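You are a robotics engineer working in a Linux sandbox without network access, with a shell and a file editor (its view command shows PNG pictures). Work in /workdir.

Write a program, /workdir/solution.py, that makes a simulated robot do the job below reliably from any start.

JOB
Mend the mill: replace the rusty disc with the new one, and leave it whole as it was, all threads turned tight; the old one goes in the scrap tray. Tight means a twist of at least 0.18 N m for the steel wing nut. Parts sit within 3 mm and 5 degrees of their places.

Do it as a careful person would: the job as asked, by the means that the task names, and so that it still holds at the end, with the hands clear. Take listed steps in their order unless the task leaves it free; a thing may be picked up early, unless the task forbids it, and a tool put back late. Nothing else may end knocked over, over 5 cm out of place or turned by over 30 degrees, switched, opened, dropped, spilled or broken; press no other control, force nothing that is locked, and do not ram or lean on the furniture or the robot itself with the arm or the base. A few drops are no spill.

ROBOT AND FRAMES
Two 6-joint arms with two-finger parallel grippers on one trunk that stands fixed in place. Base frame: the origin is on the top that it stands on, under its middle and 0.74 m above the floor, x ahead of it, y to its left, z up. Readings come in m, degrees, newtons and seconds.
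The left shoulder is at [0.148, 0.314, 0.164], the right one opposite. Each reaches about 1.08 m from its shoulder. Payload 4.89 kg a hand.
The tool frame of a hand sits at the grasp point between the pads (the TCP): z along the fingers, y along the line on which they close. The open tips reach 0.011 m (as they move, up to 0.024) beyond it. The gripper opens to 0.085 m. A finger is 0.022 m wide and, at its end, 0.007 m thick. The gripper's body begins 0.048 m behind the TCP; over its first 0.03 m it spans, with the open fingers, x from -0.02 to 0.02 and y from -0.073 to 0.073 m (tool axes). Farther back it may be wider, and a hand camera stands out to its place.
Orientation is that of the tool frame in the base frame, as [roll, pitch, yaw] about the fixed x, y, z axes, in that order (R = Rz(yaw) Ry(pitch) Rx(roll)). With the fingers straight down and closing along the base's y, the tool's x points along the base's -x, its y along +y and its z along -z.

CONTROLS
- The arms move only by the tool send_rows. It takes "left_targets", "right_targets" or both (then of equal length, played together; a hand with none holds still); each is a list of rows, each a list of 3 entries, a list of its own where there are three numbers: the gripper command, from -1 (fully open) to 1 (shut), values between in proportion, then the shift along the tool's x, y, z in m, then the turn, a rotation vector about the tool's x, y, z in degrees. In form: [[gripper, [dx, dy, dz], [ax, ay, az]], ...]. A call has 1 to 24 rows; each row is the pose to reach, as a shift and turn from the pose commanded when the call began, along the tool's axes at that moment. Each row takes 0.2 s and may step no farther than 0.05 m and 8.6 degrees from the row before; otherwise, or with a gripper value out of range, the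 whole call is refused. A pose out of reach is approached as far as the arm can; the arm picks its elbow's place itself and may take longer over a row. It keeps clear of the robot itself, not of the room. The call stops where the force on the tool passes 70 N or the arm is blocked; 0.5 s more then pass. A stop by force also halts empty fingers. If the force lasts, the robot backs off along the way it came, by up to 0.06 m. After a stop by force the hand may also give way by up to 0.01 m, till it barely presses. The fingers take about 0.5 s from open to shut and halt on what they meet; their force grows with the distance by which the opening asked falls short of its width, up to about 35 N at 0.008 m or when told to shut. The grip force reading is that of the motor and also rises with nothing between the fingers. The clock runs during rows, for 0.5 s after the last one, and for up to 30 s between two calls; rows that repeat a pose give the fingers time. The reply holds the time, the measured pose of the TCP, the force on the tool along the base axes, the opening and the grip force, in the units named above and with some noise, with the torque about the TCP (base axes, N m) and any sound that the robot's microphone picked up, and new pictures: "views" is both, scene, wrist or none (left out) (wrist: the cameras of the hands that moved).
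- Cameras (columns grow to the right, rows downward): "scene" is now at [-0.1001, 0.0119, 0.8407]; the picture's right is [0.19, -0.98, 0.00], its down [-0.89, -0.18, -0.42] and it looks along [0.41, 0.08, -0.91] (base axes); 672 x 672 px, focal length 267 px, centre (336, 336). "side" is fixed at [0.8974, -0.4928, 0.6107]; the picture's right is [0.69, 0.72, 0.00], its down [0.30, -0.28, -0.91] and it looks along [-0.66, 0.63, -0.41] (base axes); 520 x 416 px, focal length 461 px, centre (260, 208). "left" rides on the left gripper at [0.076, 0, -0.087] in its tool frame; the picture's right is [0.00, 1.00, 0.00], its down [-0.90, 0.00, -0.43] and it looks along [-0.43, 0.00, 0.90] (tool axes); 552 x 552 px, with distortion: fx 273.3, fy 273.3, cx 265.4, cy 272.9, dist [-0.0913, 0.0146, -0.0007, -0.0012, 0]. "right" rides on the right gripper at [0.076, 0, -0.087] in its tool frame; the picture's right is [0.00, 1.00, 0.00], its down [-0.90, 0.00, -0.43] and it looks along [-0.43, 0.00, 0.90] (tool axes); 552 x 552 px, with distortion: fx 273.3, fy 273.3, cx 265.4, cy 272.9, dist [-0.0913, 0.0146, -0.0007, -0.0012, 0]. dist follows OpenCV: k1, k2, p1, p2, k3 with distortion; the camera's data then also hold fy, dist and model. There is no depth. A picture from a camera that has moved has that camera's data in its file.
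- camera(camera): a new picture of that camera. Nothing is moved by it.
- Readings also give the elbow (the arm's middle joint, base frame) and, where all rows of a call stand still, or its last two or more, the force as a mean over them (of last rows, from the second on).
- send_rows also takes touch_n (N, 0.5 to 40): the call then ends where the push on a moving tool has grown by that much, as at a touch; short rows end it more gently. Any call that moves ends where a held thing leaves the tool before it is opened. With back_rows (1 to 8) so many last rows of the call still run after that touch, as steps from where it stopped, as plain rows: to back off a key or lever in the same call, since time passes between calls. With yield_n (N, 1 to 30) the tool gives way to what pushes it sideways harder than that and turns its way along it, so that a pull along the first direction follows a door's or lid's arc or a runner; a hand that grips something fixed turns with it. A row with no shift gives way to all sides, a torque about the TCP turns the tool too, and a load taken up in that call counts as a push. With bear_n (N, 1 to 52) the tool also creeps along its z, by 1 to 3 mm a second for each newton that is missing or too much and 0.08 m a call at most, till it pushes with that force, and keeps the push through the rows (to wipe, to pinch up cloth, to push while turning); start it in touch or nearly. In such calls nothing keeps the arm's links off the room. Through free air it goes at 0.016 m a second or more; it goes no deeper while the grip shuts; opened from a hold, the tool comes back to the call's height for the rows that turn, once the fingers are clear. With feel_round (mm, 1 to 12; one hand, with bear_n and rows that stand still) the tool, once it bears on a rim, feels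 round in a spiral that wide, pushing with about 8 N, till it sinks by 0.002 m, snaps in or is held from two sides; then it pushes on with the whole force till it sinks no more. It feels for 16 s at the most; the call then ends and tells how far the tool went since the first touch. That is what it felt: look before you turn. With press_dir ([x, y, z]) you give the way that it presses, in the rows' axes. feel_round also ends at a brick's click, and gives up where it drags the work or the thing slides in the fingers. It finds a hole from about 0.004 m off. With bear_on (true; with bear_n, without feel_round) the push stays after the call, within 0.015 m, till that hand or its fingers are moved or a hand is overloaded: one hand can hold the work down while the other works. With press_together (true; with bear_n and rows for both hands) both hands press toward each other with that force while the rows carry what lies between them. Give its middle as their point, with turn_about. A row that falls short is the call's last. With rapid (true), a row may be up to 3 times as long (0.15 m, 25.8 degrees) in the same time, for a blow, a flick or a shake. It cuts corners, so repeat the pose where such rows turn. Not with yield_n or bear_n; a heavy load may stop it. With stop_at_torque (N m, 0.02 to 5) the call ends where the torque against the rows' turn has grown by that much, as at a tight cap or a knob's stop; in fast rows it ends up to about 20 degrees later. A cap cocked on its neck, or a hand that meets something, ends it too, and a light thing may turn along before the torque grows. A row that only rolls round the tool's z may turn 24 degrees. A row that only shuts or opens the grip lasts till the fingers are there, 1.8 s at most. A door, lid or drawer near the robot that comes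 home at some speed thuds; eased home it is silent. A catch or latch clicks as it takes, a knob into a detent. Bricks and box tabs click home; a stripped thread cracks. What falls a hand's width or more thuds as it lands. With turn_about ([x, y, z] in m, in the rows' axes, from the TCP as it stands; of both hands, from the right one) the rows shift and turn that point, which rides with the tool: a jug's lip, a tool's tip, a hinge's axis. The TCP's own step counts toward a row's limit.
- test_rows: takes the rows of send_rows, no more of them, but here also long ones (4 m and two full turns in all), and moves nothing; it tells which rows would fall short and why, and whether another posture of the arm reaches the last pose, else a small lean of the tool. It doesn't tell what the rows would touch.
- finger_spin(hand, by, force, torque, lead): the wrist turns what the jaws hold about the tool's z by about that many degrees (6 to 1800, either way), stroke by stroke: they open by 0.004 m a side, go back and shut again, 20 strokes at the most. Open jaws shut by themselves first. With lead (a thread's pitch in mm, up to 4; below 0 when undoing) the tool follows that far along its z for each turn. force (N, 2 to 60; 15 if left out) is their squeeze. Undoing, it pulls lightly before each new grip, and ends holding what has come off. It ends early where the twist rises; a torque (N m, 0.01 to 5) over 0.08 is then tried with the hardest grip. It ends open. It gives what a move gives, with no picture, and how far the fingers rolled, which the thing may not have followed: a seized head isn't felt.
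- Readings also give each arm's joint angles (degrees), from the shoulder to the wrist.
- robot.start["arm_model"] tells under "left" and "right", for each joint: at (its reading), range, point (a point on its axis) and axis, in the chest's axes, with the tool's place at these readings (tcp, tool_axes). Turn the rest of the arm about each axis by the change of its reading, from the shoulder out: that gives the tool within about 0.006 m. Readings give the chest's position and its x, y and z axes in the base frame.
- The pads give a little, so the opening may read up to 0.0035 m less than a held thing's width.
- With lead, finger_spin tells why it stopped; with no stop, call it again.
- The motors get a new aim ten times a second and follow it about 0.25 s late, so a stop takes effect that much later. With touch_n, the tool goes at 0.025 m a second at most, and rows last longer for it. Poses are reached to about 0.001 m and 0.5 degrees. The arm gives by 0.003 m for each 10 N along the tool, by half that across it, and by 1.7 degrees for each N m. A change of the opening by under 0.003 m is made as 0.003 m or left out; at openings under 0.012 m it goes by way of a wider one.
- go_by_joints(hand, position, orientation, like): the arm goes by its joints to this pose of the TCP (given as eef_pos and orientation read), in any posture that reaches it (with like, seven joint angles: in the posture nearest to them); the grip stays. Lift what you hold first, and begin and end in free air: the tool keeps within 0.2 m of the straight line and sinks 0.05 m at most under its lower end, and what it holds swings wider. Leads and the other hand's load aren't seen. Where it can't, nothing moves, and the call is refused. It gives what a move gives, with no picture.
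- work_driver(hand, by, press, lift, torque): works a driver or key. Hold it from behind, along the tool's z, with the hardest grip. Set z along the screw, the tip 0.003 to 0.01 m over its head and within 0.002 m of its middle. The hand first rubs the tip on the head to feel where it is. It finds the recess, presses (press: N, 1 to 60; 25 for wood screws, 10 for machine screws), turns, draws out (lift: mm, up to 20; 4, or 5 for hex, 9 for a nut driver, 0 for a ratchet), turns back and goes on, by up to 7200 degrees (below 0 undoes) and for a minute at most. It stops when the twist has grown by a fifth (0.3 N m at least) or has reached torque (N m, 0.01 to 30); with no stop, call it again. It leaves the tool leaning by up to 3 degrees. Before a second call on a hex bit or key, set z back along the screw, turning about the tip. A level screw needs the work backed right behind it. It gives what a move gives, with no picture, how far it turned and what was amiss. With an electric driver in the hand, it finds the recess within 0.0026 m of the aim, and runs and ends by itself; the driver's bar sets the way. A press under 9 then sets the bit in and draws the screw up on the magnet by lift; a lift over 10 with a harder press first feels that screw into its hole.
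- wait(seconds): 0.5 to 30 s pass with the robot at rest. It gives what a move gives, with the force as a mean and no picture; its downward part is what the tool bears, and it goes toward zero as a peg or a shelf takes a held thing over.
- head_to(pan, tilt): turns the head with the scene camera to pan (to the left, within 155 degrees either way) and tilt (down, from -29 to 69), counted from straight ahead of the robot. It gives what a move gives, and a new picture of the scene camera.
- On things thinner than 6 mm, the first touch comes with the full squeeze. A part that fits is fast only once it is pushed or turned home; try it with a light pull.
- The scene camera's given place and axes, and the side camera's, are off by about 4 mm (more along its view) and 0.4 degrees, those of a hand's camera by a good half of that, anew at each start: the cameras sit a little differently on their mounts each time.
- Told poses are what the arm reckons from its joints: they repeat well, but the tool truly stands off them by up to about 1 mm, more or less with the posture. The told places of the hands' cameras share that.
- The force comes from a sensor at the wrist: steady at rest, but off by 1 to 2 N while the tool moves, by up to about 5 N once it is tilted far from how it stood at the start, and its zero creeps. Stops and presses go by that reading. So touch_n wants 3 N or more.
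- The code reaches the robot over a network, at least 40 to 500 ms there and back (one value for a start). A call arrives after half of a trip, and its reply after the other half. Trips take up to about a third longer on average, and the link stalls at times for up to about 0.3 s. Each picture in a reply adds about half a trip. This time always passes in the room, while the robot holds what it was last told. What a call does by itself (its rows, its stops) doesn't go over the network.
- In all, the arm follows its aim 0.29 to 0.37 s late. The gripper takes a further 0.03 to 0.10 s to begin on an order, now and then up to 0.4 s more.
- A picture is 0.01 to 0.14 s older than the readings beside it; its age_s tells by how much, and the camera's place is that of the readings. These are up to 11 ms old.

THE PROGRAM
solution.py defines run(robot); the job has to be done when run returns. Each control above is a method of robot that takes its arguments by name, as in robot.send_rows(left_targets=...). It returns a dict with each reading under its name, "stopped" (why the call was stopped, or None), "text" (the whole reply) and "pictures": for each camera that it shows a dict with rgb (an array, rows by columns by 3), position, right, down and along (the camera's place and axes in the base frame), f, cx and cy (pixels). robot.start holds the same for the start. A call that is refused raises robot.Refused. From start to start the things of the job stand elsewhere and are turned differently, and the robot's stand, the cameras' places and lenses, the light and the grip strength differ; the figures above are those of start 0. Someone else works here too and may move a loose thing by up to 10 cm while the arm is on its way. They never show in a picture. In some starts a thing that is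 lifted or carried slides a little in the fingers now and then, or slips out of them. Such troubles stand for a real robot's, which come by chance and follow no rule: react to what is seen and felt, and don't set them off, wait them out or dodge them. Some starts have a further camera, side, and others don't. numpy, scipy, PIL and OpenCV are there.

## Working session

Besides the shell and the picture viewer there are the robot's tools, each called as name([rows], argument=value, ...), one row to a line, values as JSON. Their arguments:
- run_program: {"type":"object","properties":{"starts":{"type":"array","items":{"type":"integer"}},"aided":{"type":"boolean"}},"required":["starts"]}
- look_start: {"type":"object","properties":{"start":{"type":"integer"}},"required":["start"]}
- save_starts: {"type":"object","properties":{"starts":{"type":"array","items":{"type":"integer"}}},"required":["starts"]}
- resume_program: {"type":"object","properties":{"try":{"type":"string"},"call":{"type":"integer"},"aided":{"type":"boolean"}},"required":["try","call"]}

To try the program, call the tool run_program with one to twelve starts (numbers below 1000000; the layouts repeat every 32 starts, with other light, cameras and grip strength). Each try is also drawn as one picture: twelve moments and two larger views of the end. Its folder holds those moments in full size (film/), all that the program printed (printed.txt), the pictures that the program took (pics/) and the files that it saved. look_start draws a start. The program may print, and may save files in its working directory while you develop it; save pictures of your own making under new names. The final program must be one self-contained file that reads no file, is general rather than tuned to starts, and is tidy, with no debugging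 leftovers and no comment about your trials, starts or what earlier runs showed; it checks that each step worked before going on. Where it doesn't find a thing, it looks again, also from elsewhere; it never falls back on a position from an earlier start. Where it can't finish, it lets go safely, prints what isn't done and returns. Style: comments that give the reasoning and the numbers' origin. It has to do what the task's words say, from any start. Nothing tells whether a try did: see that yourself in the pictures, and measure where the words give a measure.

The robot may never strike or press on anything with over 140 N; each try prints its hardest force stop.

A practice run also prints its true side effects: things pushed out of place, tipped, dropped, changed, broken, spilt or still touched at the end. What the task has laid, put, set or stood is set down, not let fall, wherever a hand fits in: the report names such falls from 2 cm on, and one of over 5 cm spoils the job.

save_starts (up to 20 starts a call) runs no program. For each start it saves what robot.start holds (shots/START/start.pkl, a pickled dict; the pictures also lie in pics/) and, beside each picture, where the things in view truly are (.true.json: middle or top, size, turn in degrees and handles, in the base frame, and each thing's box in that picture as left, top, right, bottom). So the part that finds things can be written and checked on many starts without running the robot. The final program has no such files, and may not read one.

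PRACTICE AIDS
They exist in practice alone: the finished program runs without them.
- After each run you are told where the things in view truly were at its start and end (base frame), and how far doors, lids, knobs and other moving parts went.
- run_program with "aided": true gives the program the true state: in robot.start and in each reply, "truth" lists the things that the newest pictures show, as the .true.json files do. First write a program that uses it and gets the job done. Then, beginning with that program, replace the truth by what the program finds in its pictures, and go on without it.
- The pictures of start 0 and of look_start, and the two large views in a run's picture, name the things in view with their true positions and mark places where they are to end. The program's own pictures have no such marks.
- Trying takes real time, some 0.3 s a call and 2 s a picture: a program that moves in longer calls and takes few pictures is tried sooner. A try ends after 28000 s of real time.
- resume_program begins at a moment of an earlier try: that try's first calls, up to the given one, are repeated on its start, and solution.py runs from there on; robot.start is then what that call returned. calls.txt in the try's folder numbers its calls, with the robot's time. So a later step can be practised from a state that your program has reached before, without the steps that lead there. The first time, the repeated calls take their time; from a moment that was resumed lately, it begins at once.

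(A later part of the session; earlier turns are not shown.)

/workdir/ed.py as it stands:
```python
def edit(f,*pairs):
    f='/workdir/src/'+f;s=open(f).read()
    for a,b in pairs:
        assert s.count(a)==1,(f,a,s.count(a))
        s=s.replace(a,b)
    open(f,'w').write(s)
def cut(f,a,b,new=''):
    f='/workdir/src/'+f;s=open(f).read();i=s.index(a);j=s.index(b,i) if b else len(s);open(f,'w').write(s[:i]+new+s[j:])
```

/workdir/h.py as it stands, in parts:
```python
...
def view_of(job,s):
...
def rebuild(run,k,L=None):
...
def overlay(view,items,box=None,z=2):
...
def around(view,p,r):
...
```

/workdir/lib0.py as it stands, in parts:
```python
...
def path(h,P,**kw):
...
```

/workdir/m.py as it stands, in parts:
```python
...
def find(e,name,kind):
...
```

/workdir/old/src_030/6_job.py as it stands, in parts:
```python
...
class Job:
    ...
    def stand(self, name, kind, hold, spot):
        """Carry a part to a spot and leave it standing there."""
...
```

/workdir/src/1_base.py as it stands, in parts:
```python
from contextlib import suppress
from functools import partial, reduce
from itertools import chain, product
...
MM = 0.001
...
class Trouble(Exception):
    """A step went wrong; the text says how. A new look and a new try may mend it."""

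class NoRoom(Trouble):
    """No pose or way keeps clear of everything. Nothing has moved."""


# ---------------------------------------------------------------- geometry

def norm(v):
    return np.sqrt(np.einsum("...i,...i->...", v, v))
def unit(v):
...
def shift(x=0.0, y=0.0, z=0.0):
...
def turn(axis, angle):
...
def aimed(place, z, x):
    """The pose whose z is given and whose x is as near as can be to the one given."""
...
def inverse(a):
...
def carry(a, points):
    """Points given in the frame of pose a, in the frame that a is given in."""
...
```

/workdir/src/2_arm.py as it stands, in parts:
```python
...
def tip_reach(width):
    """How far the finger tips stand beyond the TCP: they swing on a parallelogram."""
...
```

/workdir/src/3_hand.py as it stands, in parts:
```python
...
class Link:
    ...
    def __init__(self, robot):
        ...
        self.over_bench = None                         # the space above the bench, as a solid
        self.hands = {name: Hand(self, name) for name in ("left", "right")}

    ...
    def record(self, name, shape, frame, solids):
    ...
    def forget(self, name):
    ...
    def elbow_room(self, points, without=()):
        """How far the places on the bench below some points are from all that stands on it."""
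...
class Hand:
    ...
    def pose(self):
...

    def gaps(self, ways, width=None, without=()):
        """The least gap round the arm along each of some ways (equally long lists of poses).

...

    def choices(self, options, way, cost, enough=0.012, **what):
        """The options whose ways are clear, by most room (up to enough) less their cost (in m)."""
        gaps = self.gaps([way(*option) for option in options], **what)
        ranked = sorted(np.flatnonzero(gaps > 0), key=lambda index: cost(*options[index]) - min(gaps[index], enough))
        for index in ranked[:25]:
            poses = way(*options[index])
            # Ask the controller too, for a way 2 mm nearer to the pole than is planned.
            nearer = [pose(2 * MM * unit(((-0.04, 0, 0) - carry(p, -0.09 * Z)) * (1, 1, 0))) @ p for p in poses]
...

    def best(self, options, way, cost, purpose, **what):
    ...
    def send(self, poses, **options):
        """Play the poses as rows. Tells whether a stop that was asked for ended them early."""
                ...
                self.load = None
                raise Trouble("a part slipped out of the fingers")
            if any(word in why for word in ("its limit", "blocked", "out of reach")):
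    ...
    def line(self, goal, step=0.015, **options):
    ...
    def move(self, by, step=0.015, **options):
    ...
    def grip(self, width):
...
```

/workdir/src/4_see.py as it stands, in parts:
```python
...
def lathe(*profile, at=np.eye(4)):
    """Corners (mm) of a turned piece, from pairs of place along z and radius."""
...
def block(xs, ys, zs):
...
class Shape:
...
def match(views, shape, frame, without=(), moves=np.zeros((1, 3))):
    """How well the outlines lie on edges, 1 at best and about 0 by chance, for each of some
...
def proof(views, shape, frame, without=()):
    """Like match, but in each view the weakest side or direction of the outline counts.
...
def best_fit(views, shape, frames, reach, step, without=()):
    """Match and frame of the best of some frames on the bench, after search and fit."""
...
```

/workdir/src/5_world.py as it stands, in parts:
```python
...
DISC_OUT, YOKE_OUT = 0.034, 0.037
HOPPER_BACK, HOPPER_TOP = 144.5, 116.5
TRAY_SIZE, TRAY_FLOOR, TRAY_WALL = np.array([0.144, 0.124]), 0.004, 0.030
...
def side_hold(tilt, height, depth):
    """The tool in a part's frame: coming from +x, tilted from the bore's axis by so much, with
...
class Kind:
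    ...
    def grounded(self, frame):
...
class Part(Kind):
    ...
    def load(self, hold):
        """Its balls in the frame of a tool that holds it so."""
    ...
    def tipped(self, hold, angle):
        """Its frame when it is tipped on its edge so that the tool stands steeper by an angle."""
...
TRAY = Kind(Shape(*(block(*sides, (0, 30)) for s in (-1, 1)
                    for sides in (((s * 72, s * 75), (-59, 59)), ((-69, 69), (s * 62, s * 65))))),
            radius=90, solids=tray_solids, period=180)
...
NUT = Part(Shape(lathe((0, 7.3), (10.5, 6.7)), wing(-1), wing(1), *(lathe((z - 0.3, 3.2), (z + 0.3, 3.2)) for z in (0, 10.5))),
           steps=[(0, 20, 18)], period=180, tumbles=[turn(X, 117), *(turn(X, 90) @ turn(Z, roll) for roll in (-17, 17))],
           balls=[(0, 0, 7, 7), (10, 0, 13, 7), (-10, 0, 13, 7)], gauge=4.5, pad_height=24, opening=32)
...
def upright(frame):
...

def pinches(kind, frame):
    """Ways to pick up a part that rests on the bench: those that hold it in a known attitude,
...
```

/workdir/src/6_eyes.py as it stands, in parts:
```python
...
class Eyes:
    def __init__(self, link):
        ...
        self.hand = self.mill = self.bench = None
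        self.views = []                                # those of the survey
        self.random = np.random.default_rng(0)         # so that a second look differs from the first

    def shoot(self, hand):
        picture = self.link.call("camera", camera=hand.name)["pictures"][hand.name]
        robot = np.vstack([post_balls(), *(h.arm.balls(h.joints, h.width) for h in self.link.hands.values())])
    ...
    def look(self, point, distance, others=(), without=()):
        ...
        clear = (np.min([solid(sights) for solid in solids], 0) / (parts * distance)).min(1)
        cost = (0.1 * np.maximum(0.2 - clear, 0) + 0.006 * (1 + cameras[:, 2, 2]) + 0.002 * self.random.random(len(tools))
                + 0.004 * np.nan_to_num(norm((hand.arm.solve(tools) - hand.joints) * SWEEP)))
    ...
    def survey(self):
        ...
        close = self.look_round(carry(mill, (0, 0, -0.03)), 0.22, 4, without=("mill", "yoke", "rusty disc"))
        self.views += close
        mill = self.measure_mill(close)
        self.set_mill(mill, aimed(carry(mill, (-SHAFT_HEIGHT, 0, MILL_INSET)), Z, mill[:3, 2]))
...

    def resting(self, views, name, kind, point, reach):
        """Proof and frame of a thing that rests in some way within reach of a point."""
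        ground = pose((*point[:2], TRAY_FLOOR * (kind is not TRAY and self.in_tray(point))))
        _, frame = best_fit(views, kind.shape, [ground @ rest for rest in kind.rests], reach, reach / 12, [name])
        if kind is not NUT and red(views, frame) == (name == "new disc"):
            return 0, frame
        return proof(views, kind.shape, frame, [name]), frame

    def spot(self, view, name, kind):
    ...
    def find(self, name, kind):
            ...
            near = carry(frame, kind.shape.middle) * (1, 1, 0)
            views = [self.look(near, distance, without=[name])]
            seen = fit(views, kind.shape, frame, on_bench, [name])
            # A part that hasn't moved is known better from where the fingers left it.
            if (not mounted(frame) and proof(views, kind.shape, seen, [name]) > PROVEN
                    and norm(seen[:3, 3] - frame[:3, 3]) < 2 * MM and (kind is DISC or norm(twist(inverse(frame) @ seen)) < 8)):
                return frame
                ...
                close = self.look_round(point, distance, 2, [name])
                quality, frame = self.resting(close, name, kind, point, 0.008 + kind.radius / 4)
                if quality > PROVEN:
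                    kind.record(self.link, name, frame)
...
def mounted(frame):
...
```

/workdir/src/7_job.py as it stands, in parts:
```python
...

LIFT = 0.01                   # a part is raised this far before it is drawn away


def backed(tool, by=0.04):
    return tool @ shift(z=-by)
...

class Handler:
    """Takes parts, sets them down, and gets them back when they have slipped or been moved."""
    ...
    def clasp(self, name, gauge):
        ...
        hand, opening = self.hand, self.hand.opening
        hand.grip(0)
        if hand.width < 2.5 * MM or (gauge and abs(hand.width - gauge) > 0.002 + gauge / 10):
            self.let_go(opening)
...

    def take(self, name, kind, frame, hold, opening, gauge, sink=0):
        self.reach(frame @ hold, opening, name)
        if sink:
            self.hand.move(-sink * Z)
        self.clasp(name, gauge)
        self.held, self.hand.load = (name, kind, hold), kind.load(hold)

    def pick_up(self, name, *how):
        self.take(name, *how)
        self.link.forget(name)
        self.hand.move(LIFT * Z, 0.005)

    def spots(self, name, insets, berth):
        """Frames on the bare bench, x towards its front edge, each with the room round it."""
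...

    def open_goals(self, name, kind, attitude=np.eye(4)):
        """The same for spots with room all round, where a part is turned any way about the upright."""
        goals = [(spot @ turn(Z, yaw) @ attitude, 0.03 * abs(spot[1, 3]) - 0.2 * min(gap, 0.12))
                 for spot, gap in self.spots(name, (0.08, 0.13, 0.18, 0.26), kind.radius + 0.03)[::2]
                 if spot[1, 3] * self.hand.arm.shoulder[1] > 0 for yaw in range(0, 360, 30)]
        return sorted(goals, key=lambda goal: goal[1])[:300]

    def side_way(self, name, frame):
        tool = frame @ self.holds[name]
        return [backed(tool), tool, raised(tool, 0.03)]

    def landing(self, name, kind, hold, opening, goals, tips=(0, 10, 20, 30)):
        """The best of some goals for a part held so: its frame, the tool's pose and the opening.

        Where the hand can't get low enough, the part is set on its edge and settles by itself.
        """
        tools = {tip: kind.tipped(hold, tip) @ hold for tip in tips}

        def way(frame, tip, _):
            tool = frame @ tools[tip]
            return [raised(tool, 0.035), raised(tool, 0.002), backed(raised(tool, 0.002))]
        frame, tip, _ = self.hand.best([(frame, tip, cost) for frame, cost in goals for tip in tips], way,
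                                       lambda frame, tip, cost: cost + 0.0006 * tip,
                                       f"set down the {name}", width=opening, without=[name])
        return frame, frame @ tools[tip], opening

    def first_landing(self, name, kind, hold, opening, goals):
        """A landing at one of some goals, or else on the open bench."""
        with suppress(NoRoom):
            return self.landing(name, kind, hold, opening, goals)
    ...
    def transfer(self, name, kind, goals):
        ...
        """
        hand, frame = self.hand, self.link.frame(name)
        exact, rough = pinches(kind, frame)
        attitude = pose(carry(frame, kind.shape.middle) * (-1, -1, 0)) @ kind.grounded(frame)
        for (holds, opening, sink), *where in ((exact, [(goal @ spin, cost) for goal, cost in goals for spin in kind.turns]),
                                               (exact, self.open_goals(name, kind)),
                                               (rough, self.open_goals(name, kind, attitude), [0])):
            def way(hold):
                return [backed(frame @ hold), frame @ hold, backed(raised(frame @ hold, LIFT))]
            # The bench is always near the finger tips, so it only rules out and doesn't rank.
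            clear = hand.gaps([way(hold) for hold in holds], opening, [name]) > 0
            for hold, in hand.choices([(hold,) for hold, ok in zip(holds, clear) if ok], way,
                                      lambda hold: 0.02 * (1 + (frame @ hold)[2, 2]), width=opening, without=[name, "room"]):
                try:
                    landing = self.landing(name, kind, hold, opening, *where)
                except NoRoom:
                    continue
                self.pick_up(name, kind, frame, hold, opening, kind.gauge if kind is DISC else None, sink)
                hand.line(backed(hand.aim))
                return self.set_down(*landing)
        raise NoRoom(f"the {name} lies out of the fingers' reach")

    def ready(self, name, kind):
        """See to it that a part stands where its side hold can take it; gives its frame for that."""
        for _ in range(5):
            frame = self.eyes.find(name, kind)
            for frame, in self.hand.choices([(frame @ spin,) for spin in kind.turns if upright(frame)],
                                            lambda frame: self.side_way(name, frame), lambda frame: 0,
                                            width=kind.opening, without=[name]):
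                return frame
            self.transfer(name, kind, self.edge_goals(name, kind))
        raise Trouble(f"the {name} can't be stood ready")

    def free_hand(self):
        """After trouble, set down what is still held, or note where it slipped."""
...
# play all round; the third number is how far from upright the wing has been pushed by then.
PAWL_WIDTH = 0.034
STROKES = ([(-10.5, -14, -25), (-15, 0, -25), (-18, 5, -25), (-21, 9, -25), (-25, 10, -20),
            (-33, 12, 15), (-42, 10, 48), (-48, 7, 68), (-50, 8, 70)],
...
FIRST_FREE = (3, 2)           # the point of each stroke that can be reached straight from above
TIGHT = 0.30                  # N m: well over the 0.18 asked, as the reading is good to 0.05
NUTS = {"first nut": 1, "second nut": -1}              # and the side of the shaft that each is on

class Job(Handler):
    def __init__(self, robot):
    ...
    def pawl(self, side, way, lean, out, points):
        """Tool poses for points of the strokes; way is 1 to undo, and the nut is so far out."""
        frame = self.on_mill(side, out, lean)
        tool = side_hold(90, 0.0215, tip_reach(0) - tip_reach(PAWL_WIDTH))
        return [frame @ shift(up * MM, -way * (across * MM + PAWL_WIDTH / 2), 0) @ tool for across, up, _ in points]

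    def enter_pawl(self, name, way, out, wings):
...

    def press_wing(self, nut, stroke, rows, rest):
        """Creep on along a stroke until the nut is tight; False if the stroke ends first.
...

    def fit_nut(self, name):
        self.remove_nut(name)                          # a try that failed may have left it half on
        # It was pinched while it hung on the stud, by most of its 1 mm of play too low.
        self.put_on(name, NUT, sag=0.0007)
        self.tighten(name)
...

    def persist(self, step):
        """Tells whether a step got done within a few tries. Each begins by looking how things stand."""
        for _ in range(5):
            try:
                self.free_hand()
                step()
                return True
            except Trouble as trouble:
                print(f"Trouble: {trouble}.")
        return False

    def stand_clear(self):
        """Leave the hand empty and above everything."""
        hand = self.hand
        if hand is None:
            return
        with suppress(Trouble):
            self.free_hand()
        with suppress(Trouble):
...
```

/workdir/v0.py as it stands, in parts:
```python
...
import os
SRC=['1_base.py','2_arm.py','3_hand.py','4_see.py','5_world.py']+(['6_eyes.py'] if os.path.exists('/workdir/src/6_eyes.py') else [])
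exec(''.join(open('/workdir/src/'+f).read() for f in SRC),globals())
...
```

View /tmp/s.png

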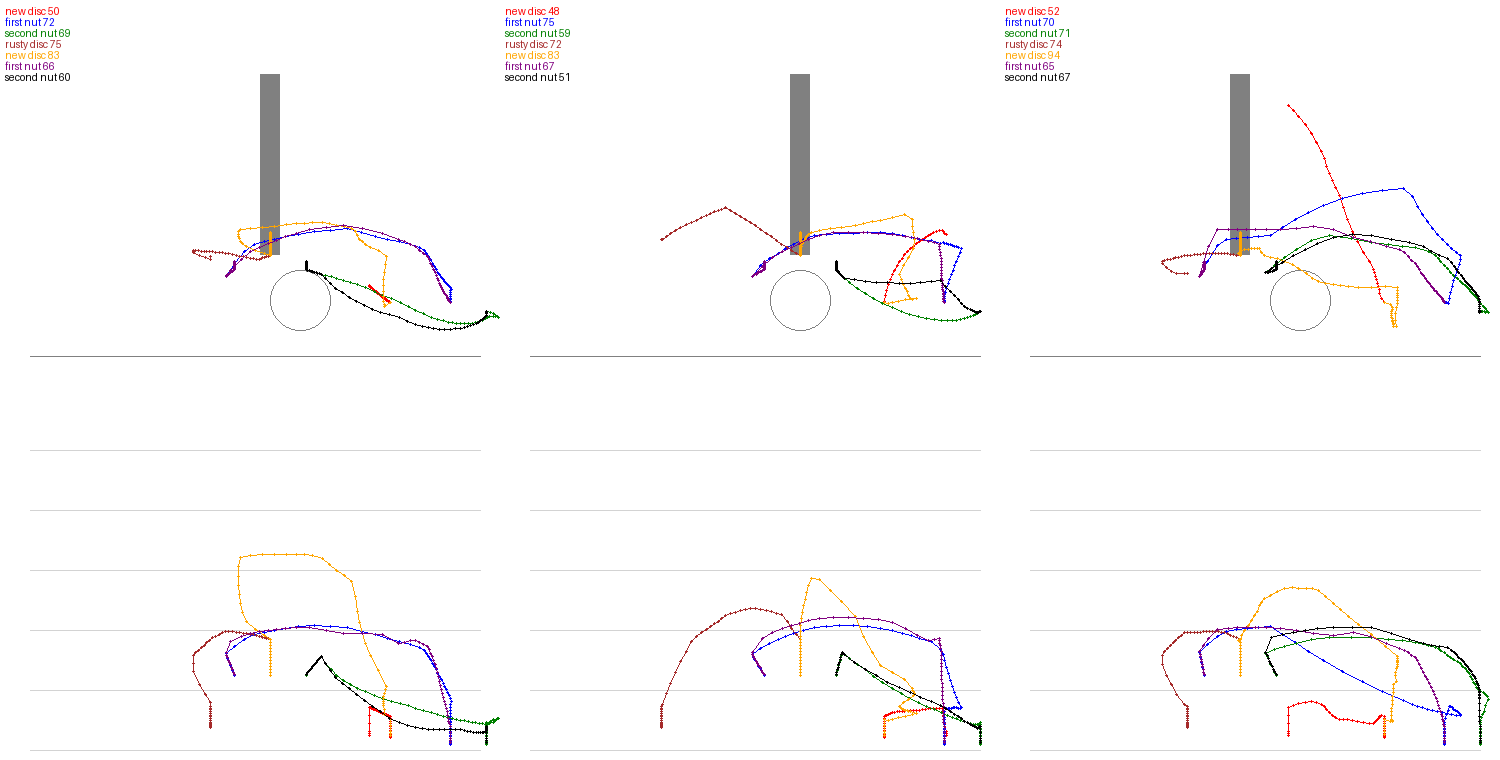

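```bash
cd /workdir && python3 - <<'E'
from ed import *
edit('1_base.py',("from contextlib import suppress\n","from collections import namedtuple\nfrom contextlib import suppress\n"),
('''class NoRoom(Trouble):
    """No pose or way keeps clear of everything. Nothing has moved."""
''','''class NoRoom(Trouble):
    """No pose or way keeps clear of everything. Nothing has moved."""


class Slip(Trouble):
    """What was held has left the fingers."""
'''))
cut('5_world.py','def pinches(kind',None,'''# Holds with their costs; the fingers' opening, what they then shut on, and how far they sink first.
Pinches = namedtuple("Pinches", "holds opening gauge sink")


def pinches(kind, frame):
    """Ways to pick up a part that rests on the bench: those that hold it in a known attitude,
    so that it can be stood anywhere, and rough ones that only serve to shift it."""
    def both_ways(holds):
        """With the camera on either side. The steeper the tool stands, the better."""
        return [(hold @ turn(Z, flip), cost + 0.012 * (1 + (frame @ hold)[2, 2]))
                for hold, cost in holds if (frame @ hold)[2, 2] < -0.25 for flip in (0, 180)]

    def low(point, heading, tilt):
        """The pads' lowest corner by a point of the part, and 2.5 mm over the ground till they sink."""
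        ground = pose(carry(frame, point) * (1, 1, 0) + Z * carry(frame, kind.shape.ends)[..., 2].min())
        return (inverse(frame) @ ground @ turn(Z, heading) @ shift(x=-0.007 * (tilt > 0))
                @ side_hold(tilt, 0.0025 + 0.011 * np.sin(np.radians(tilt)), 0))

    if kind is DISC:
        hub = Pinches(both_ways((spin @ side_hold(tilt, 0.03, depth), -0.3 * depth) for spin in kind.turns
                                for tilt in (0, 15, 30, 45, 60, 72) for depth in (0.014, 0.008)), 0.05, kind.gauge, 0)
        rim = Pinches(both_ways((spin @ aimed((0.03 + tip_reach(0), 0, 0.0045), -X, Y), 0) for spin in kind.turns), 0.03, None, 0)
        return hub, hub if upright(frame) else rim
    # Jaws that shut askew turn a nut until they lie on its wings' tips or square to those.
    across = np.degrees(np.arctan2(*(frame[1::-1, 1] if upright(frame) else frame[1::-1, 2])))
    rough = Pinches(both_ways((low(0.012 * Z, across + off, tilt), 0.003 * (off % 180 > 0) + 0.003 * (off % 90 > 0))
                              for off in np.arange(0, 360, 22.5) for tilt in (0, 15, 30, 45, 60, 70)), 0.05, None, 0.004)
    if upright(frame):                                 # flat by the wings, the tips just clear of the hub
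        return Pinches(both_ways((spin @ shift(x=0.0065) @ side_hold(tilt, 0.0115, 0) @ shift(x=-0.003), 0)
                                 for spin in kind.turns for tilt in range(0, 46, 15)), 0.03, None, 0), rough
    # A lying nut is taken from wing tip to wing tip, the tool leaning away from its face: the more
    # it leans, the steeper it stands when the nut is stood up.
    return Pinches(both_ways((low(0.0145 * Z, across, tilt), -2.5e-4 * tilt) for tilt in range(15, 66, 10)), 0.05, 0.0345, 0.004), rough


''')
edit('3_hand.py',('''    def choices(self, options, way, cost, enough=0.012, **what):
        """The options whose ways are clear, by most room (up to enough) less their cost (in m)."""
        gaps = self.gaps([way(*option) for option in options], **what)
        ranked = sorted(np.flatnonzero(gaps > 0), key=lambda index: cost(*options[index]) - min(gaps[index], enough))
        for index in ranked[:25]:
            poses = way(*options[index])
''','''    def choices(self, options, way, cost, width, without=(), enough=0.012, least=0, low=False):
        """The options whose ways are clear, by most room (up to enough) less their cost (in m).

        On a low way the bench is always near the finger tips, so there it counts for less.
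        """
        ways = np.array([way(*option) for option in options])
        gaps = self.gaps(ways, width, without)
        clear = np.flatnonzero(gaps > least)
        if low:
            gaps[clear] = np.minimum(4 * gaps[clear], self.gaps(ways[clear], width, ("room", *without)))
        merit = np.minimum(gaps, enough) + self.link.doubt * self.link.random.random(len(gaps))
        for index in sorted(clear, key=lambda index: cost(*options[index]) - merit[index])[:25]:
            poses = ways[index]
'''),('''        self.hands = {name''','''        self.random = np.random.default_rng(0)
        self.doubt = 0.0                               # how much chance enters into choices, so that a new try differs
        self.hands = {name'''),
('raise Trouble("a part slipped','raise Slip("a part slipped'),
("def gaps(self, ways, width=None, without=()):","def gaps(self, ways, width, without=()):"))
edit('6_eyes.py',("        self.random = np.random.default_rng(0)         # so that a second look differs from the first\n",""),
("0.002 * self.random.random(len(tools))","0.002 * self.link.random.random(len(tools))"))
cut('7_job.py','    def take(self, name','    def spots(','''    def take(self, name, kind, frame, hold, opening, gauge, sink=0):
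        self.reach(frame @ hold, opening, name)
        if sink:
            self.hand.move(-sink * Z)
        self.clasp(name, gauge)
        self.held, self.hand.load = (name, kind, hold), kind.load(hold)

    def pick_up(self, name, *how):
        self.take(name, *how)
        self.link.forget(name)
        self.hand.move(LIFT * Z, 0.005)

''')
cut('7_job.py','    def open_goals(','    def side_way(','''    def open_goals(self, name, kind, attitude=np.eye(4)):
        """The same for spots with room all round, where a part is turned any way about the upright."""
        now = self.link.frame(name)[:3, 3] if name in self.link.shapes else self.hand.pose[:3, 3]
        goals = [(spot @ turn(Z, yaw) @ attitude, 0.03 * norm(spot[:3, 3] - now) + 0.02 * abs(spot[1, 3]) - 0.2 * min(gap, 0.12))
                 for spot, gap in self.spots(name, (0.08, 0.13, 0.18, 0.26), kind.radius + 0.03)[::2]
                 if spot[1, 3] * self.hand.arm.shoulder[1] > 0 for yaw in range(0, 360, 30)]
        return sorted(goals, key=lambda goal: goal[1])[:300]

    def handy_goals(self, name, kind, frame, pinch):
        """Open goals for a part in the attitude that it has, best where many of some pinches reach it."""
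        goals = self.open_goals(name, kind, pose(carry(frame, kind.shape.middle) * (-1, -1, 0)) @ kind.grounded(frame))
        holds = [hold for hold, _ in sorted(pinch.holds, key=lambda entry: entry[1])[:12]]
        gaps = self.hand.gaps([pinch_way(goal @ hold) for goal, _ in goals for hold in holds], pinch.opening, [name])
        counts = (gaps.reshape(len(goals), len(holds)) > 0).sum(1)
        return [(goal, cost - 0.02 * min(count, 1) - 0.001 * count) for (goal, cost), count in zip(goals, counts)]

''')
cut('7_job.py','    def landing(','    def first_landing(','''    def landing(self, name, kind, hold, opening, goals, tips=(0, 10, 20, 30)):
        """The best of some goals for a part held so: its frame, the tool's pose and the opening.

        Where the hand can't get low enough, the part is set on its edge and settles by itself. A
        pad's corner may be the first to touch, if by no more than 3 mm.
        """
        tools = {tip: kind.tipped(hold, tip) @ hold for tip in tips}
        drops = {tip: max(-carry(tool, PAD_CORNERS)[:, 2].min(), 0) for tip, tool in tools.items()}

        def way(frame, tip, _):
            tool = raised(frame @ tools[tip], drops[tip] + 0.002)
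            return [raised(tool, 0.033), tool, backed(tool)]
        frame, tip, _ = self.hand.best([(frame, tip, cost) for frame, cost in goals for tip in tips if drops[tip] < 0.003],
                                       way, lambda frame, tip, cost: cost + 0.0006 * tip + 3 * drops[tip],
                                       f"set down the {name}", width=opening, without=[name], low=True)
        return frame, raised(frame @ tools[tip], drops[tip]), opening

''')
cut('7_job.py','        hand, frame = self.hand, self.link.frame(name)\n        exact','    def free_hand(','''        hand, frame = self.hand, self.link.frame(name)
        exact, rough = pinches(kind, frame)

        def plans():
            yield exact, [(goal @ spin, cost) for goal, cost in goals for spin in kind.turns]
            yield exact, self.open_goals(name, kind)
            yield rough, self.handy_goals(name, kind, frame, exact), [0]
        for pinch, *where in plans():
            for hold, _ in hand.choices(pinch.holds, lambda hold, _: pinch_way(frame @ hold), lambda _, cost: cost,
                                        pinch.opening, [name], low=True):
                try:
                    landing = self.landing(name, kind, hold, pinch.opening, *where)
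                except NoRoom:
                    continue
                self.pick_up(name, kind, frame, hold, pinch.opening, pinch.gauge, pinch.sink)
                hand.line(backed(hand.aim, 0.02))
                return self.set_down(*landing)
        raise NoRoom(f"the {name} lies out of the fingers' reach")

    def ready(self, name, kind):
        """See to it that a part stands where its side hold can take it; gives its frame for that."""
        for _ in range(6):
            frame = self.eyes.find(name, kind)
            for frame, in self.hand.choices([(frame @ spin,) for spin in kind.turns if upright(frame)],
                                            lambda frame: self.side_way(name, frame), lambda frame: 0,
                                            kind.opening, [name], least=0.002):
                return frame
            self.transfer(name, kind, self.edge_goals(name, kind))
        raise Trouble(f"the {name} can't be stood ready")

''')
edit('7_job.py',('''class Handler:''','''def pinch_way(tool):
    return [backed(tool), tool, backed(raised(tool, LIFT), 0.02)]


class Handler:'''),('''drawn away

''','''drawn away
PAD_CORNERS = [(x, 0, tip_reach(0.035)) for x in (-0.011, 0.011)]

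'''))
cut('7_job.py','    def persist(','    def stand_clear(','''    def persist(self, step):
        """Tells whether a step got done within a few tries. Each begins by looking how things stand.

        A slip is no fault of the way that was chosen, so it counts for little.
        """
        failures = 0
        while failures < 6:
            self.link.doubt = 0.003 * int(failures)
            try:
                self.free_hand()
                step()
                return True
            except Trouble as trouble:
                print(f"Trouble: {trouble}.")
                failures += 0.25 if isinstance(trouble, Slip) else 1
        return False

''')
E
grep -n "s.gaps(\[way" m.py x_log.py
```

```text
m.py:43:        LOG.append(purpose.split()[0]+':'+','.join(str(int(x if abs(x)>=1 else x*1e3)) if np.ndim(x)==0 else '(%.2f %.2f)'%tuple(x[:2,3]) for x in o[:2+('set' not in purpose)])+'|%.0f'%(s.gaps([way(*o)],**w)[0]*1e3))
x_log.py:72:    if purpose!='look' and 'park' not in purpose: log('   best',purpose,short(o),'gap %.0f'%(s.gaps([way(*o)],**w)[0]*1e3))
```

```bash
cd /workdir && python3 - <<'E'
from ed import *
edit('7_job.py',('''TIGHT = 0.30 ''','''# Open fingers give too much for the last degrees, so shut ones do those: from the side or from
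# above, as the wings stand. Their pushing edge goes round the stud at 12.5 mm. Each entry gives the
# wing's angle that suits best, where that edge is from the fingers' middle, and its points.
POKES = ((10, -6.5, [(17.5, 5, -45), (10, 10.5, -25), (0, 12.5, 9), (-6.3, 10.8, 39), (-10.8, 6.3, 69), (-11.7, 4.3, 79)]),
         (85, 6.5, [(-7.5, 19, 30), (-10, 6, 75), (-11.5, 0, 96), (-10.8, -6.3, 129), (-8, -10, 150)]))
TIGHT = 0.30 '''),
('''        """Tool poses for points of the strokes; way is 1 to undo, and the nut is so far out."""
        frame = self.on_mill(side, out, lean)
        tool = side_hold(90, 0.0215, tip_reach(0) - tip_reach(PAWL_WIDTH))
        return [frame @ shift(up * MM, -way * (across * MM + PAWL_WIDTH / 2), 0) @ tool for across, up, _ in points]
''','''        """Tool poses for points of the strokes; way is 1 to undo, and the nut is so far out."""
        tool = side_hold(90, WING_HEIGHT, tip_reach(0) - tip_reach(PAWL_WIDTH))
        return [self.on_mill(side, place, lean) @ shift(up * MM, -way * (across * MM + PAWL_WIDTH / 2), 0) @ tool
                for (across, up, _), place in zip(points, np.broadcast_to(out, len(points)))]
'''),('''PAWL_WIDTH = 0.034
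''','''PAWL_WIDTH, WING_HEIGHT = 0.034, 0.0215                # the pads' middle is so far out that they clear the hub
'''))
cut('7_job.py','    def press_wing(','    def fit_nut(','''    def run_down(self, name, wings, done):
        """Turn a nut on, with so many strokes done, until it is felt to seat.

        Gives the wings' angle and the strokes done by then. 24 run it down its thread. Each also
        draws it inwards, in case it hangs short of the thread's beginning.
        """
        hand, side = self.hand, NUTS[name]
        lean, stroke = self.enter_pawl(name, -1, max(THREAD * (1 - done / 24), 0), wings)
        points = np.array(STROKES[stroke][FIRST_FREE[stroke]:])
        for count in range(done, 44):
            outs = THREAD * (1 - count / 24) - 0.0025 * (points[:, 2] - points[0, 2]) / 90
            rows = self.pawl(side, -1, lean, np.maximum(outs, 0), points)
            if hand.send(rows, touch_n=10):
                way, angles = finely(rows, points[:, 2])
                wings = lean - angles[np.argmin(norm(way - hand.pose[:3, 3]))] + 5     # the finger has given a little
                hand.line(backed(pose(hand.pose[:3, 3], hand.aim[:3, :3])))
                return wings, count + 1
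            stroke = 1 - stroke
            points = np.array(STROKES[stroke])
        hand.line(backed(hand.aim))
        raise Trouble(f"the {name} doesn't catch its thread")

    def press_wing(self, nut, edge, way, rest):
        """Creep on along a way until the nut is tight; False if the way ends first.

        The twist is the force at the wrist times its lever, which is taken to end at the fingers'
        pushing edge (given in the tool frame), the least that it can be. The arm gives by some
        millimetres meanwhile, so it is steered back onto the way.
        """
        hand, torque = self.hand, 0.0
        for _ in range(40):
            at = int(np.argmin(norm(way - hand.pose[:3, 3])))
            if at >= len(way) - 4:
                return False
            step = (unit(way[at + 4] - way[at]) * np.interp(torque, (0, TIGHT), (2.5 * MM, 0.8 * MM))
                    + 0.8 * (way[at] - hand.pose[:3, 3]))
            force = (hand.force(pose(step) @ hand.aim) - rest) @ nut[:3, :3]
            torque = np.cross(carry(inverse(nut) @ hand.pose, edge), force)[2]
            if torque > TIGHT or norm(force) > 50:
                break
        return torque > TIGHT

    def poke(self, name, wings):
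        """Push on a wing that stands at about that angle. Gives its new angle, or None once the nut is tight."""
        hand, side = self.hand, NUTS[name]

        def poses(lean, _, edge, points):
            return [self.on_mill(side, 0, lean) @ shift(up * MM, (across - edge) * MM, 0) @ side_hold(90, WING_HEIGHT, 0)
                    for across, up, _ in points]

        def amiss(lean, best, *_):
            return abs((lean - wings - best + 90) % 180 - 90)
        lean, _, edge, points = how = hand.best(
            [(lean, *poke) for lean in range(-40, 41, 5) for poke in POKES if amiss(lean, *poke) < 45],
            lambda *how: [backed(poses(*how)[0], 0.03), *poses(*how)[:4], poses(*how)[-1]],
            lambda *how: 2e-4 * amiss(*how) + 5e-5 * abs(how[0]), f"tighten the {name}", width=0, without=[name])
        rows = poses(*how)
        self.reach(rows[0], 0, name, 0.03)
        rest, (way, angles) = hand.force(hand.aim), finely(rows, [angle for _, _, angle in points])
        tight = (hand.send(rows[1:], touch_n=5)
                 and self.press_wing(self.on_mill(side, 0), (0, -edge * MM, tip_reach(0)), way, rest))
        at = int(np.argmin(norm(way - hand.pose[:3, 3])))
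        hand.line(pose(way[max(at - 6, 0)], hand.aim[:3, :3]))
        hand.line(backed(hand.aim))
        return None if tight else lean - angles[at]

    def tighten(self, name):
        wings, strokes = self.lean_of(name), 0
        for _ in range(4):
            wings, strokes = self.run_down(name, wings, strokes)
            wings = self.poke(name, wings)
            if wings is None and strokes > 18:
                return NUT.record(self.link, name, self.on_mill(NUTS[name], 0))
            if wings is None:
                break
        raise Trouble(f"the {name} jams on its way down")

''')
edit('7_job.py',('''        # It was pinched while it hung on the stud, by most of its 1 mm of play too low.
        self.put_on(name, NUT, sag=0.0007)''','''        # It was pinched while it hung askew on the stud's tip, too low by its play.
        self.put_on(name, NUT, sag=0.0015)'''),('''class Job(Handler):''','''def finely(rows, angles):
    """The TCP's places along some rows, 0.3 mm apart, and an angle for each."""
    places = np.array(rows)[:, :3, 3]
    lengths = np.r_[0, np.cumsum(norm(np.diff(places, axis=0)))]
    marks = np.arange(0, lengths[-1], 0.3 * MM)
    return np.column_stack([np.interp(marks, lengths, values) for values in places.T]), np.interp(marks, lengths, angles)


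class Job(Handler):'''))
E
python3 - <<'E'
import sys;sys.path.insert(0,'/workdir')
from h import *
print(side_hold(90,.0215,0).round(3))
E
```

```text
[[ 0.    0.   -1.    0.02]
 [ 0.   -1.   -0.    0.  ]
 [-1.    0.   -0.    0.02]
 [ 0.    0.    0.    1.  ]]
```

```bash
cd /workdir && python3 - <<'E'
from ed import *
edit('7_job.py',('''        lean, _, edge, points = how = hand.best(''','''        hand.grip(0)
        lean, _, edge, points = how = hand.best('''))
edit('6_eyes.py',('''        ground = pose((*point[:2], TRAY_FLOOR * (kind is not TRAY and self.in_tray(point))))
        _, frame = best_fit(views, kind.shape, [ground @ rest for rest in kind.rests], reach, reach / 12, [name])
        if kind is not NUT and red(views, frame) == (name == "new disc"):
            return 0, frame
        return proof(views, kind.shape, frame, [name]), frame
''','''        ground = pose((*point[:2], self.floor(kind, point)))
        _, frame = best_fit(views, kind.shape, [ground @ rest for rest in kind.rests], reach, reach / 12, [name])
        if kind is NUT:                                # the corners of other things can pass for one
            possible = self.link.elbow_room(carry(frame, kind.shape.middle), [name, "clutter"]) > 0
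        else:
            possible = red(views, frame) != (name == "new disc")
        return possible * proof(views, kind.shape, frame, [name]), frame
'''),('''    def resting(self''','''    def floor(self, kind, point):
        """The height at which a thing rests there: on the bench, in the tray or, for a nut, on a disc."""
        discs = [frame for shape, frame in self.link.shapes.values()
                 if kind is NUT and shape is DISC.shape and upright(frame) and norm((frame[:3, 3] - point)[:2]) < 0.036]
        return discs[0][2, 3] + DISC_THICK if discs else TRAY_FLOOR * (kind is not TRAY and self.in_tray(point))

    def resting(self'''),
('''            views = [self.look(near, distance, without=[name])]
            seen = fit(views, kind.shape, frame, on_bench, [name])
            # A part that hasn't moved is known better from where the fingers left it.
            if (not mounted(frame) and proof(views, kind.shape, seen, [name]) > PROVEN
''','''            views = self.look_round(near, distance, 1, [name])
            seen = fit(views, kind.shape, frame, on_bench, [name]) if views else frame
            # A part that hasn't moved is known better from where the fingers left it.
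            if (views and not mounted(frame) and proof(views, kind.shape, seen, [name]) > PROVEN
'''),
('''        views = []
        for _ in range(count):
            views.append(self.look(point, distance, views, without))
        return views
''','''        """So many views of a point, or fewer where the hand can't get to them."""
        views = []
        for _ in range(count):
            with suppress(NoRoom):
                views.append(self.look(point, distance, views, without))
        return views
'''),
('''                quality, frame = self.resting(close, name, kind, point, 0.008 + kind.radius / 4)
''','''                quality, frame = self.resting(close or [view], name, kind, point, 0.008 + kind.radius / 4)
'''))
edit('5_world.py',("HOPPER_BACK, HOPPER_TOP =","DISC_THICK = 0.0085           # of its plate\nHOPPER_BACK, HOPPER_TOP ="))
E
cat nutdata.py; ls *.py | tr '\n' ' '
```

```text
# gathers close views of nuts on the bench from runs: list of (run,k,view,truth,shapes)
from h import *
import os,pickle
def gather(runs,dmax=.33):
    out=[]
    for run in runs:
        L=sh2.load(run)
        if len(L)<12: continue
        job,_=rebuild(run,10,L)
        for s in L[8:]:
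            v=None
            for t in s['truth']:
                if 'nut' in t['name'] and t['centre'][2]<.02:
                    v=v or view_of(job,s);v.shapes={};d=norm(v.camera[:3,3]-t['centre'])
                    if d<dmax and v.shows(np.array([t['centre']]))[0]: out.append((run,s['k'],v,t,d))
    return out
cy.py e1.py e10.py e11.py e12.py e13.py e14.py e15.py e2.py e3.py e4.py e5.py e6.py e7.py e8.py e9.py ed.py h.py kin.py lib0.py m.py mock.py mont.py nutdata.py rmap.py sh.py sh2.py solution.py t.py t_fit.py t_fit2.py t_fit3.py t_kin.py t_pawl.py t_pawl2.py t_plan.py t_why.py tab.py v0.py v1.py v10.py v11.py v12.py v13.py v14.py v15.py v2.py v3.py v4.py v5.py v6.py v7.py v8.py v9.py vis.py x_blk.py x_gap.py x_log.py x_mock.py x_probe.py x_run.py x_truth.py 
```

```bash
cd /workdir && python3 - <<'E'
from ed import *
edit('6_eyes.py',('''        self.views += close
''','''        if len(close) < 3:
            raise NoRoom("the mill can't be seen from near")
        self.views += close
'''))
E
cat > v16.py <<'E'
from h import *
runs=sorted(x.split('/')[-1] for x in glob.glob('runs/034_*'));P=[];N=[]
def score(views,home,name):
    outs,angles=np.arange(-MM,.013,MM),range(0,180,10)
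    sc=np.array([match(views,NUT.shape,home@turn(Z,a),[name],outs[:,None]*home[:3,2]) for a in angles]);a,o=np.unravel_index(sc.argmax(),sc.shape)
    return sc.max(),outs[o]*1e3,angles[a],proof(views,NUT.shape,home@shift(z=outs[o])@turn(Z,angles[a]),[name])
for run in runs[int(sys.argv[1])::2]:
    L=sh2.load(run)
    for k in range(8,len(L)-1):
        s,t=L[k],L[k+1]
        if s['tag'].startswith('on_axis') and 'nut' in s['tag'] and t['tag']==s['tag'] and L[k-1]['tag']!=s['tag']:
            job,_=rebuild(run,k,L);views=[view_of(job,x) for x in (s,t)];name=s['tag'][8:]
            for nm,side in NUTS.items():
                home=job.on_mill(side,0);T=[x for x in s['truth']+t['truth'] if 'nut' in x['name'] and norm(np.array(x['centre'])-home[:3,3])<.03]
                if nm==name and T:
                    r=score(views,home,nm);P.append((r[0],r[3],r[1]-((np.array(T[0]['centre'])-home[:3,3])@home[:3,2]*1e3-10),r[2]))
                    if r[0]<.36: print(run,k,nm,np.array(r))
                elif not T and nm in s['frames'] and not mounted(s['frames'][nm]): N.append(score(views,home,nm))
P=np.array(P);N=np.array(N);print(len(P),'match',np.percentile(P[:,0],[0,5,25,50,100]),'proof',np.percentile(P[:,1],[0,5,25,50,100]),'out err',np.percentile(P[:,2],[0,5,50,95,100]))
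print(len(N),'absent match',np.percentile(N[:,0],[0,50,90,100]),'proof',np.percentile(N[:,3],[0,50,90,100]))
E
(python3 v16.py 0 > /tmp/a.txt 2>&1 & python3 v16.py 1 > /tmp/b.txt 2>&1; wait); cat /tmp/a.txt /tmp/b.txt
```

```text
034_start11 18 second nut [ 0.3  -1.    0.    0.05]
034_start11 57 second nut [  0.34  -1.   130.     0.08]
034_start17 13 first nut [ 0.32 -1.    0.    0.03]
034_start17 28 first nut [ 0.19 -1.   10.   -0.01]
034_start2 18 second nut [ 0.36 -1.    0.    0.02]
034_start2 30 first nut [  0.31  -1.   130.     0.01]
034_start3 13 first nut [ 0.35 -1.    0.    0.12]
034_start3 16 second nut [ 0.34  0.    0.   -0.05]
18 match [0.19 0.28 0.34 0.39 0.54] proof [-0.05 -0.02  0.04  0.07  0.22] out err [-1.4  -1.4  -0.44  0.09  0.42]
9 absent match [0.03 0.18 0.22 0.23] proof [-0.33 -0.18 -0.06 -0.01]
034_start1 15 first nut [ 0.32 -1.    0.   -0.09]
034_start1 18 second nut [ 0.3  -1.    0.    0.21]
034_start1 39 second nut [  0.34   1.   140.    -0.03]
034_start13 40 second nut [  0.31  -1.   170.    -0.07]
034_start19 43 first nut [  0.31  -1.   170.    -0.07]
034_start20 34 first nut [  0.18  -1.   170.    -0.07]
034_start4 16 second nut [ 0.35 -1.    0.    0.14]
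034_start8 62 second nut [ 0.3  -1.    0.    0.03]
034_start8 81 second nut [ 0.35  1.    0.   -0.06]
034_start8 93 first nut [ 0.33  0.   20.    0.  ]
30 match [0.18 0.3  0.34 0.38 0.58] proof [-0.09 -0.08  0.    0.11  0.29] out err [-2.29 -2.29 -1.07  0.19  0.7 ]
17 absent match [0.03 0.16 0.25 0.28] proof [-0.4  -0.2  -0.02  0.  ]
```

```bash
cd /workdir && cat > v17.py <<'E'
from h import *
ims=[]
for run,k,nm,ang in [('034_start17',28,'first nut',10),('034_start20',34,'first nut',170),('034_start1',15,'first nut',0),('034_start11',18,'second nut',0),('034_start8',62,'second nut',0)]:
    L=sh2.load(run);job,_=rebuild(run,k,L);home=job.on_mill(NUTS[nm],0,ang)
    for s in L[k:k+2]:
        v=view_of(job,s);b=around(v,carry(home,NUT.shape.middle),45)
        ims.append(vis.hcat([overlay(v,[],b,3.3),overlay(v,[(NUT.shape,home,[nm])],b,3.3)],1))
vis.hcat(ims[:10],5).save('/tmp/s.png')
E
python3 v17.py
```

```text
(no output)
```

View /tmp/s.png

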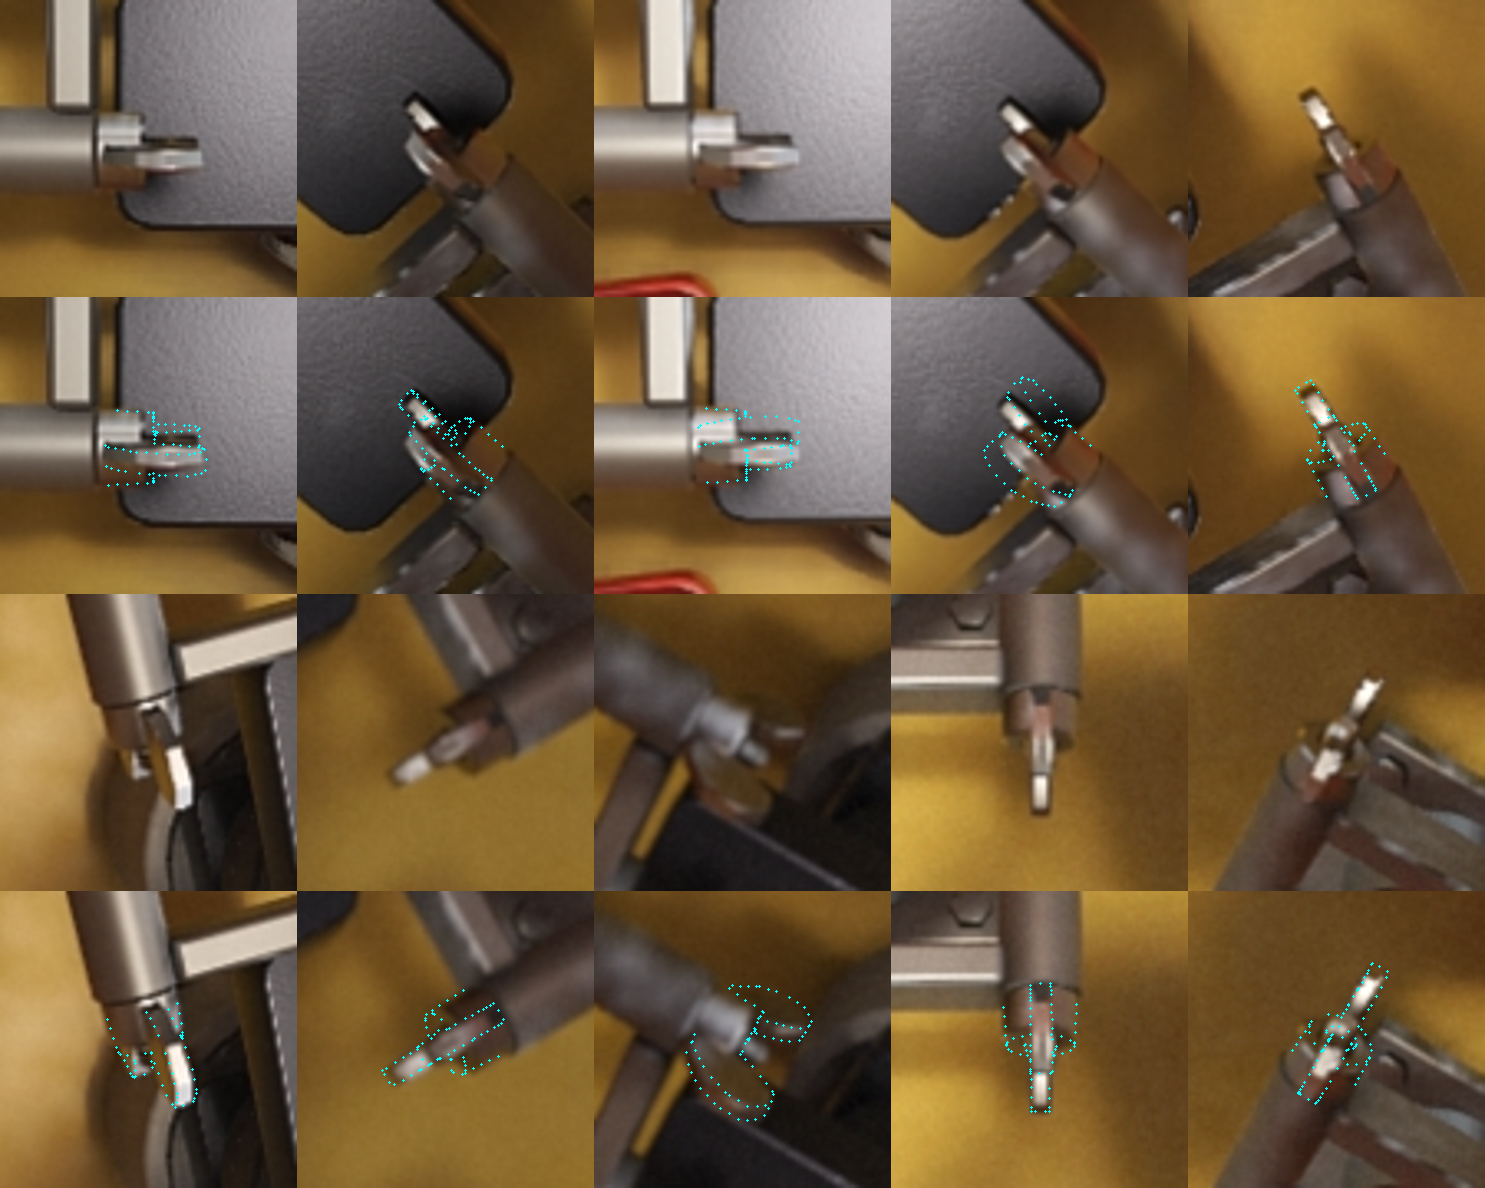

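```bash
cd /workdir && cat > v18.py <<'E'
from h import *
import os
runs=sorted(x.split('/')[-1] for x in glob.glob('runs/034_*'));D=[]
for run in runs:
    L=sh2.load(run)
    for k in range(8,len(L)-1):
        s,t=L[k],L[k+1]
        if s['tag'].startswith('on_axis') and 'nut' in s['tag'] and t['tag']==s['tag'] and L[k-1]['tag']!=s['tag']:
            job,_=rebuild(run,k,L);views=[view_of(job,x) for x in (s,t)];name=s['tag'][8:]
            for nm,side in NUTS.items():
                home=job.on_mill(side,0);T=[x for x in s['truth']+t['truth'] if 'nut' in x['name'] and norm(np.array(x['centre'])-home[:3,3])<.03]
                if nm==name and T: D.append((views,home,nm,(np.array(T[0]['centre'])-home[:3,3])@home[:3,2]-.01))
                elif not T and nm in s['frames'] and not mounted(s['frames'][nm]): D.append((views,home,nm,None))
def test(label,shape,lat,common=False):
    P=[];N=[];E=[]
    for views,home,nm,out in D:
        outs=np.arange(-2*MM,.013,MM/2);mv=block(lat,lat,outs)@home[:3,:3].T
        if common: sc=np.array([match(views,shape,home@turn(Z,a),[nm],mv).reshape(-1,len(outs)).max(0) for a in range(0,180,10)])
        else: sc=np.array([np.mean([match([v],shape,home@turn(Z,a),[nm],mv).reshape(-1,len(outs)).max(0) for v in views],0) for a in range(0,180,10)])
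        if out is None: N.append(sc.max())
        else: P.append(sc.max());E.append((outs[sc.max(0).argmax()]-out)*1e3)
    print(label,np.percentile(P,[0,5,25,50]),np.percentile(N,[50,90,100]),'err',np.percentile(E,[0,5,50,95,100]),flush=True)
def nut(h,th=1.9,bore=True):
    edge=[(6.5,1.5),(10.5,2),(15.5,7),(17.8,12),(17.8,17),(14.3,20),(11,19.5),(8.2,15),(5.5,9)]
    return Shape(lathe((0,7.3),(h,6.7)),*([(s*x,y,z) for x,z in edge for y in(-th,th)] for s in(-1,1)),*(lathe((z-.3,3.2),(z+.3,3.2)) for z in (0,h) if bore))
l3=[-MM,0,MM];l5=np.arange(-1,1.1,.5)*MM
test('now',NUT.shape,[0]);test('l3',NUT.shape,l3);test('l5',NUT.shape,l5);test('l5 common',NUT.shape,l5,True)
test('h8.5',nut(8.5),l5);test('h9.5',nut(9.5),l5);test('th1.5',nut(9.5,1.5),l5);test('nobore',nut(9.5,1.5,False),l5)
E
python3 v18.py
```

```text
now [0.22 0.3  0.36 0.4 ] [0.15 0.24 0.29] err [-3.   -2.43 -1.09  0.15  0.42]
l3 [0.25 0.33 0.38 0.42] [0.19 0.28 0.32] err [-2.79 -2.48 -1.08  0.12  0.42]
l5 [0.25 0.33 0.38 0.43] [0.19 0.29 0.32] err [-2.79 -2.48 -1.08  0.    0.7 ]
l5 common [0.23 0.32 0.38 0.42] [0.2  0.27 0.33] err [-2.79 -2.42 -1.08  0.13  0.7 ]
h8.5 [0.3  0.35 0.38 0.45] [0.21 0.29 0.35] err [-2.3  -1.11  0.2   1.09  1.56]
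h9.5 [0.29 0.37 0.4  0.45] [0.2 0.3 0.3] err [-2.   -1.69 -0.45  0.52  0.66]
th1.5 [0.28 0.33 0.38 0.45] [0.18 0.29 0.31] err [-2.3  -1.79 -0.55  0.52  0.66]
nobore [0.3  0.36 0.4  0.46] [0.21 0.3  0.35] err [-2.3  -1.36 -0.54  0.6   0.66]
```

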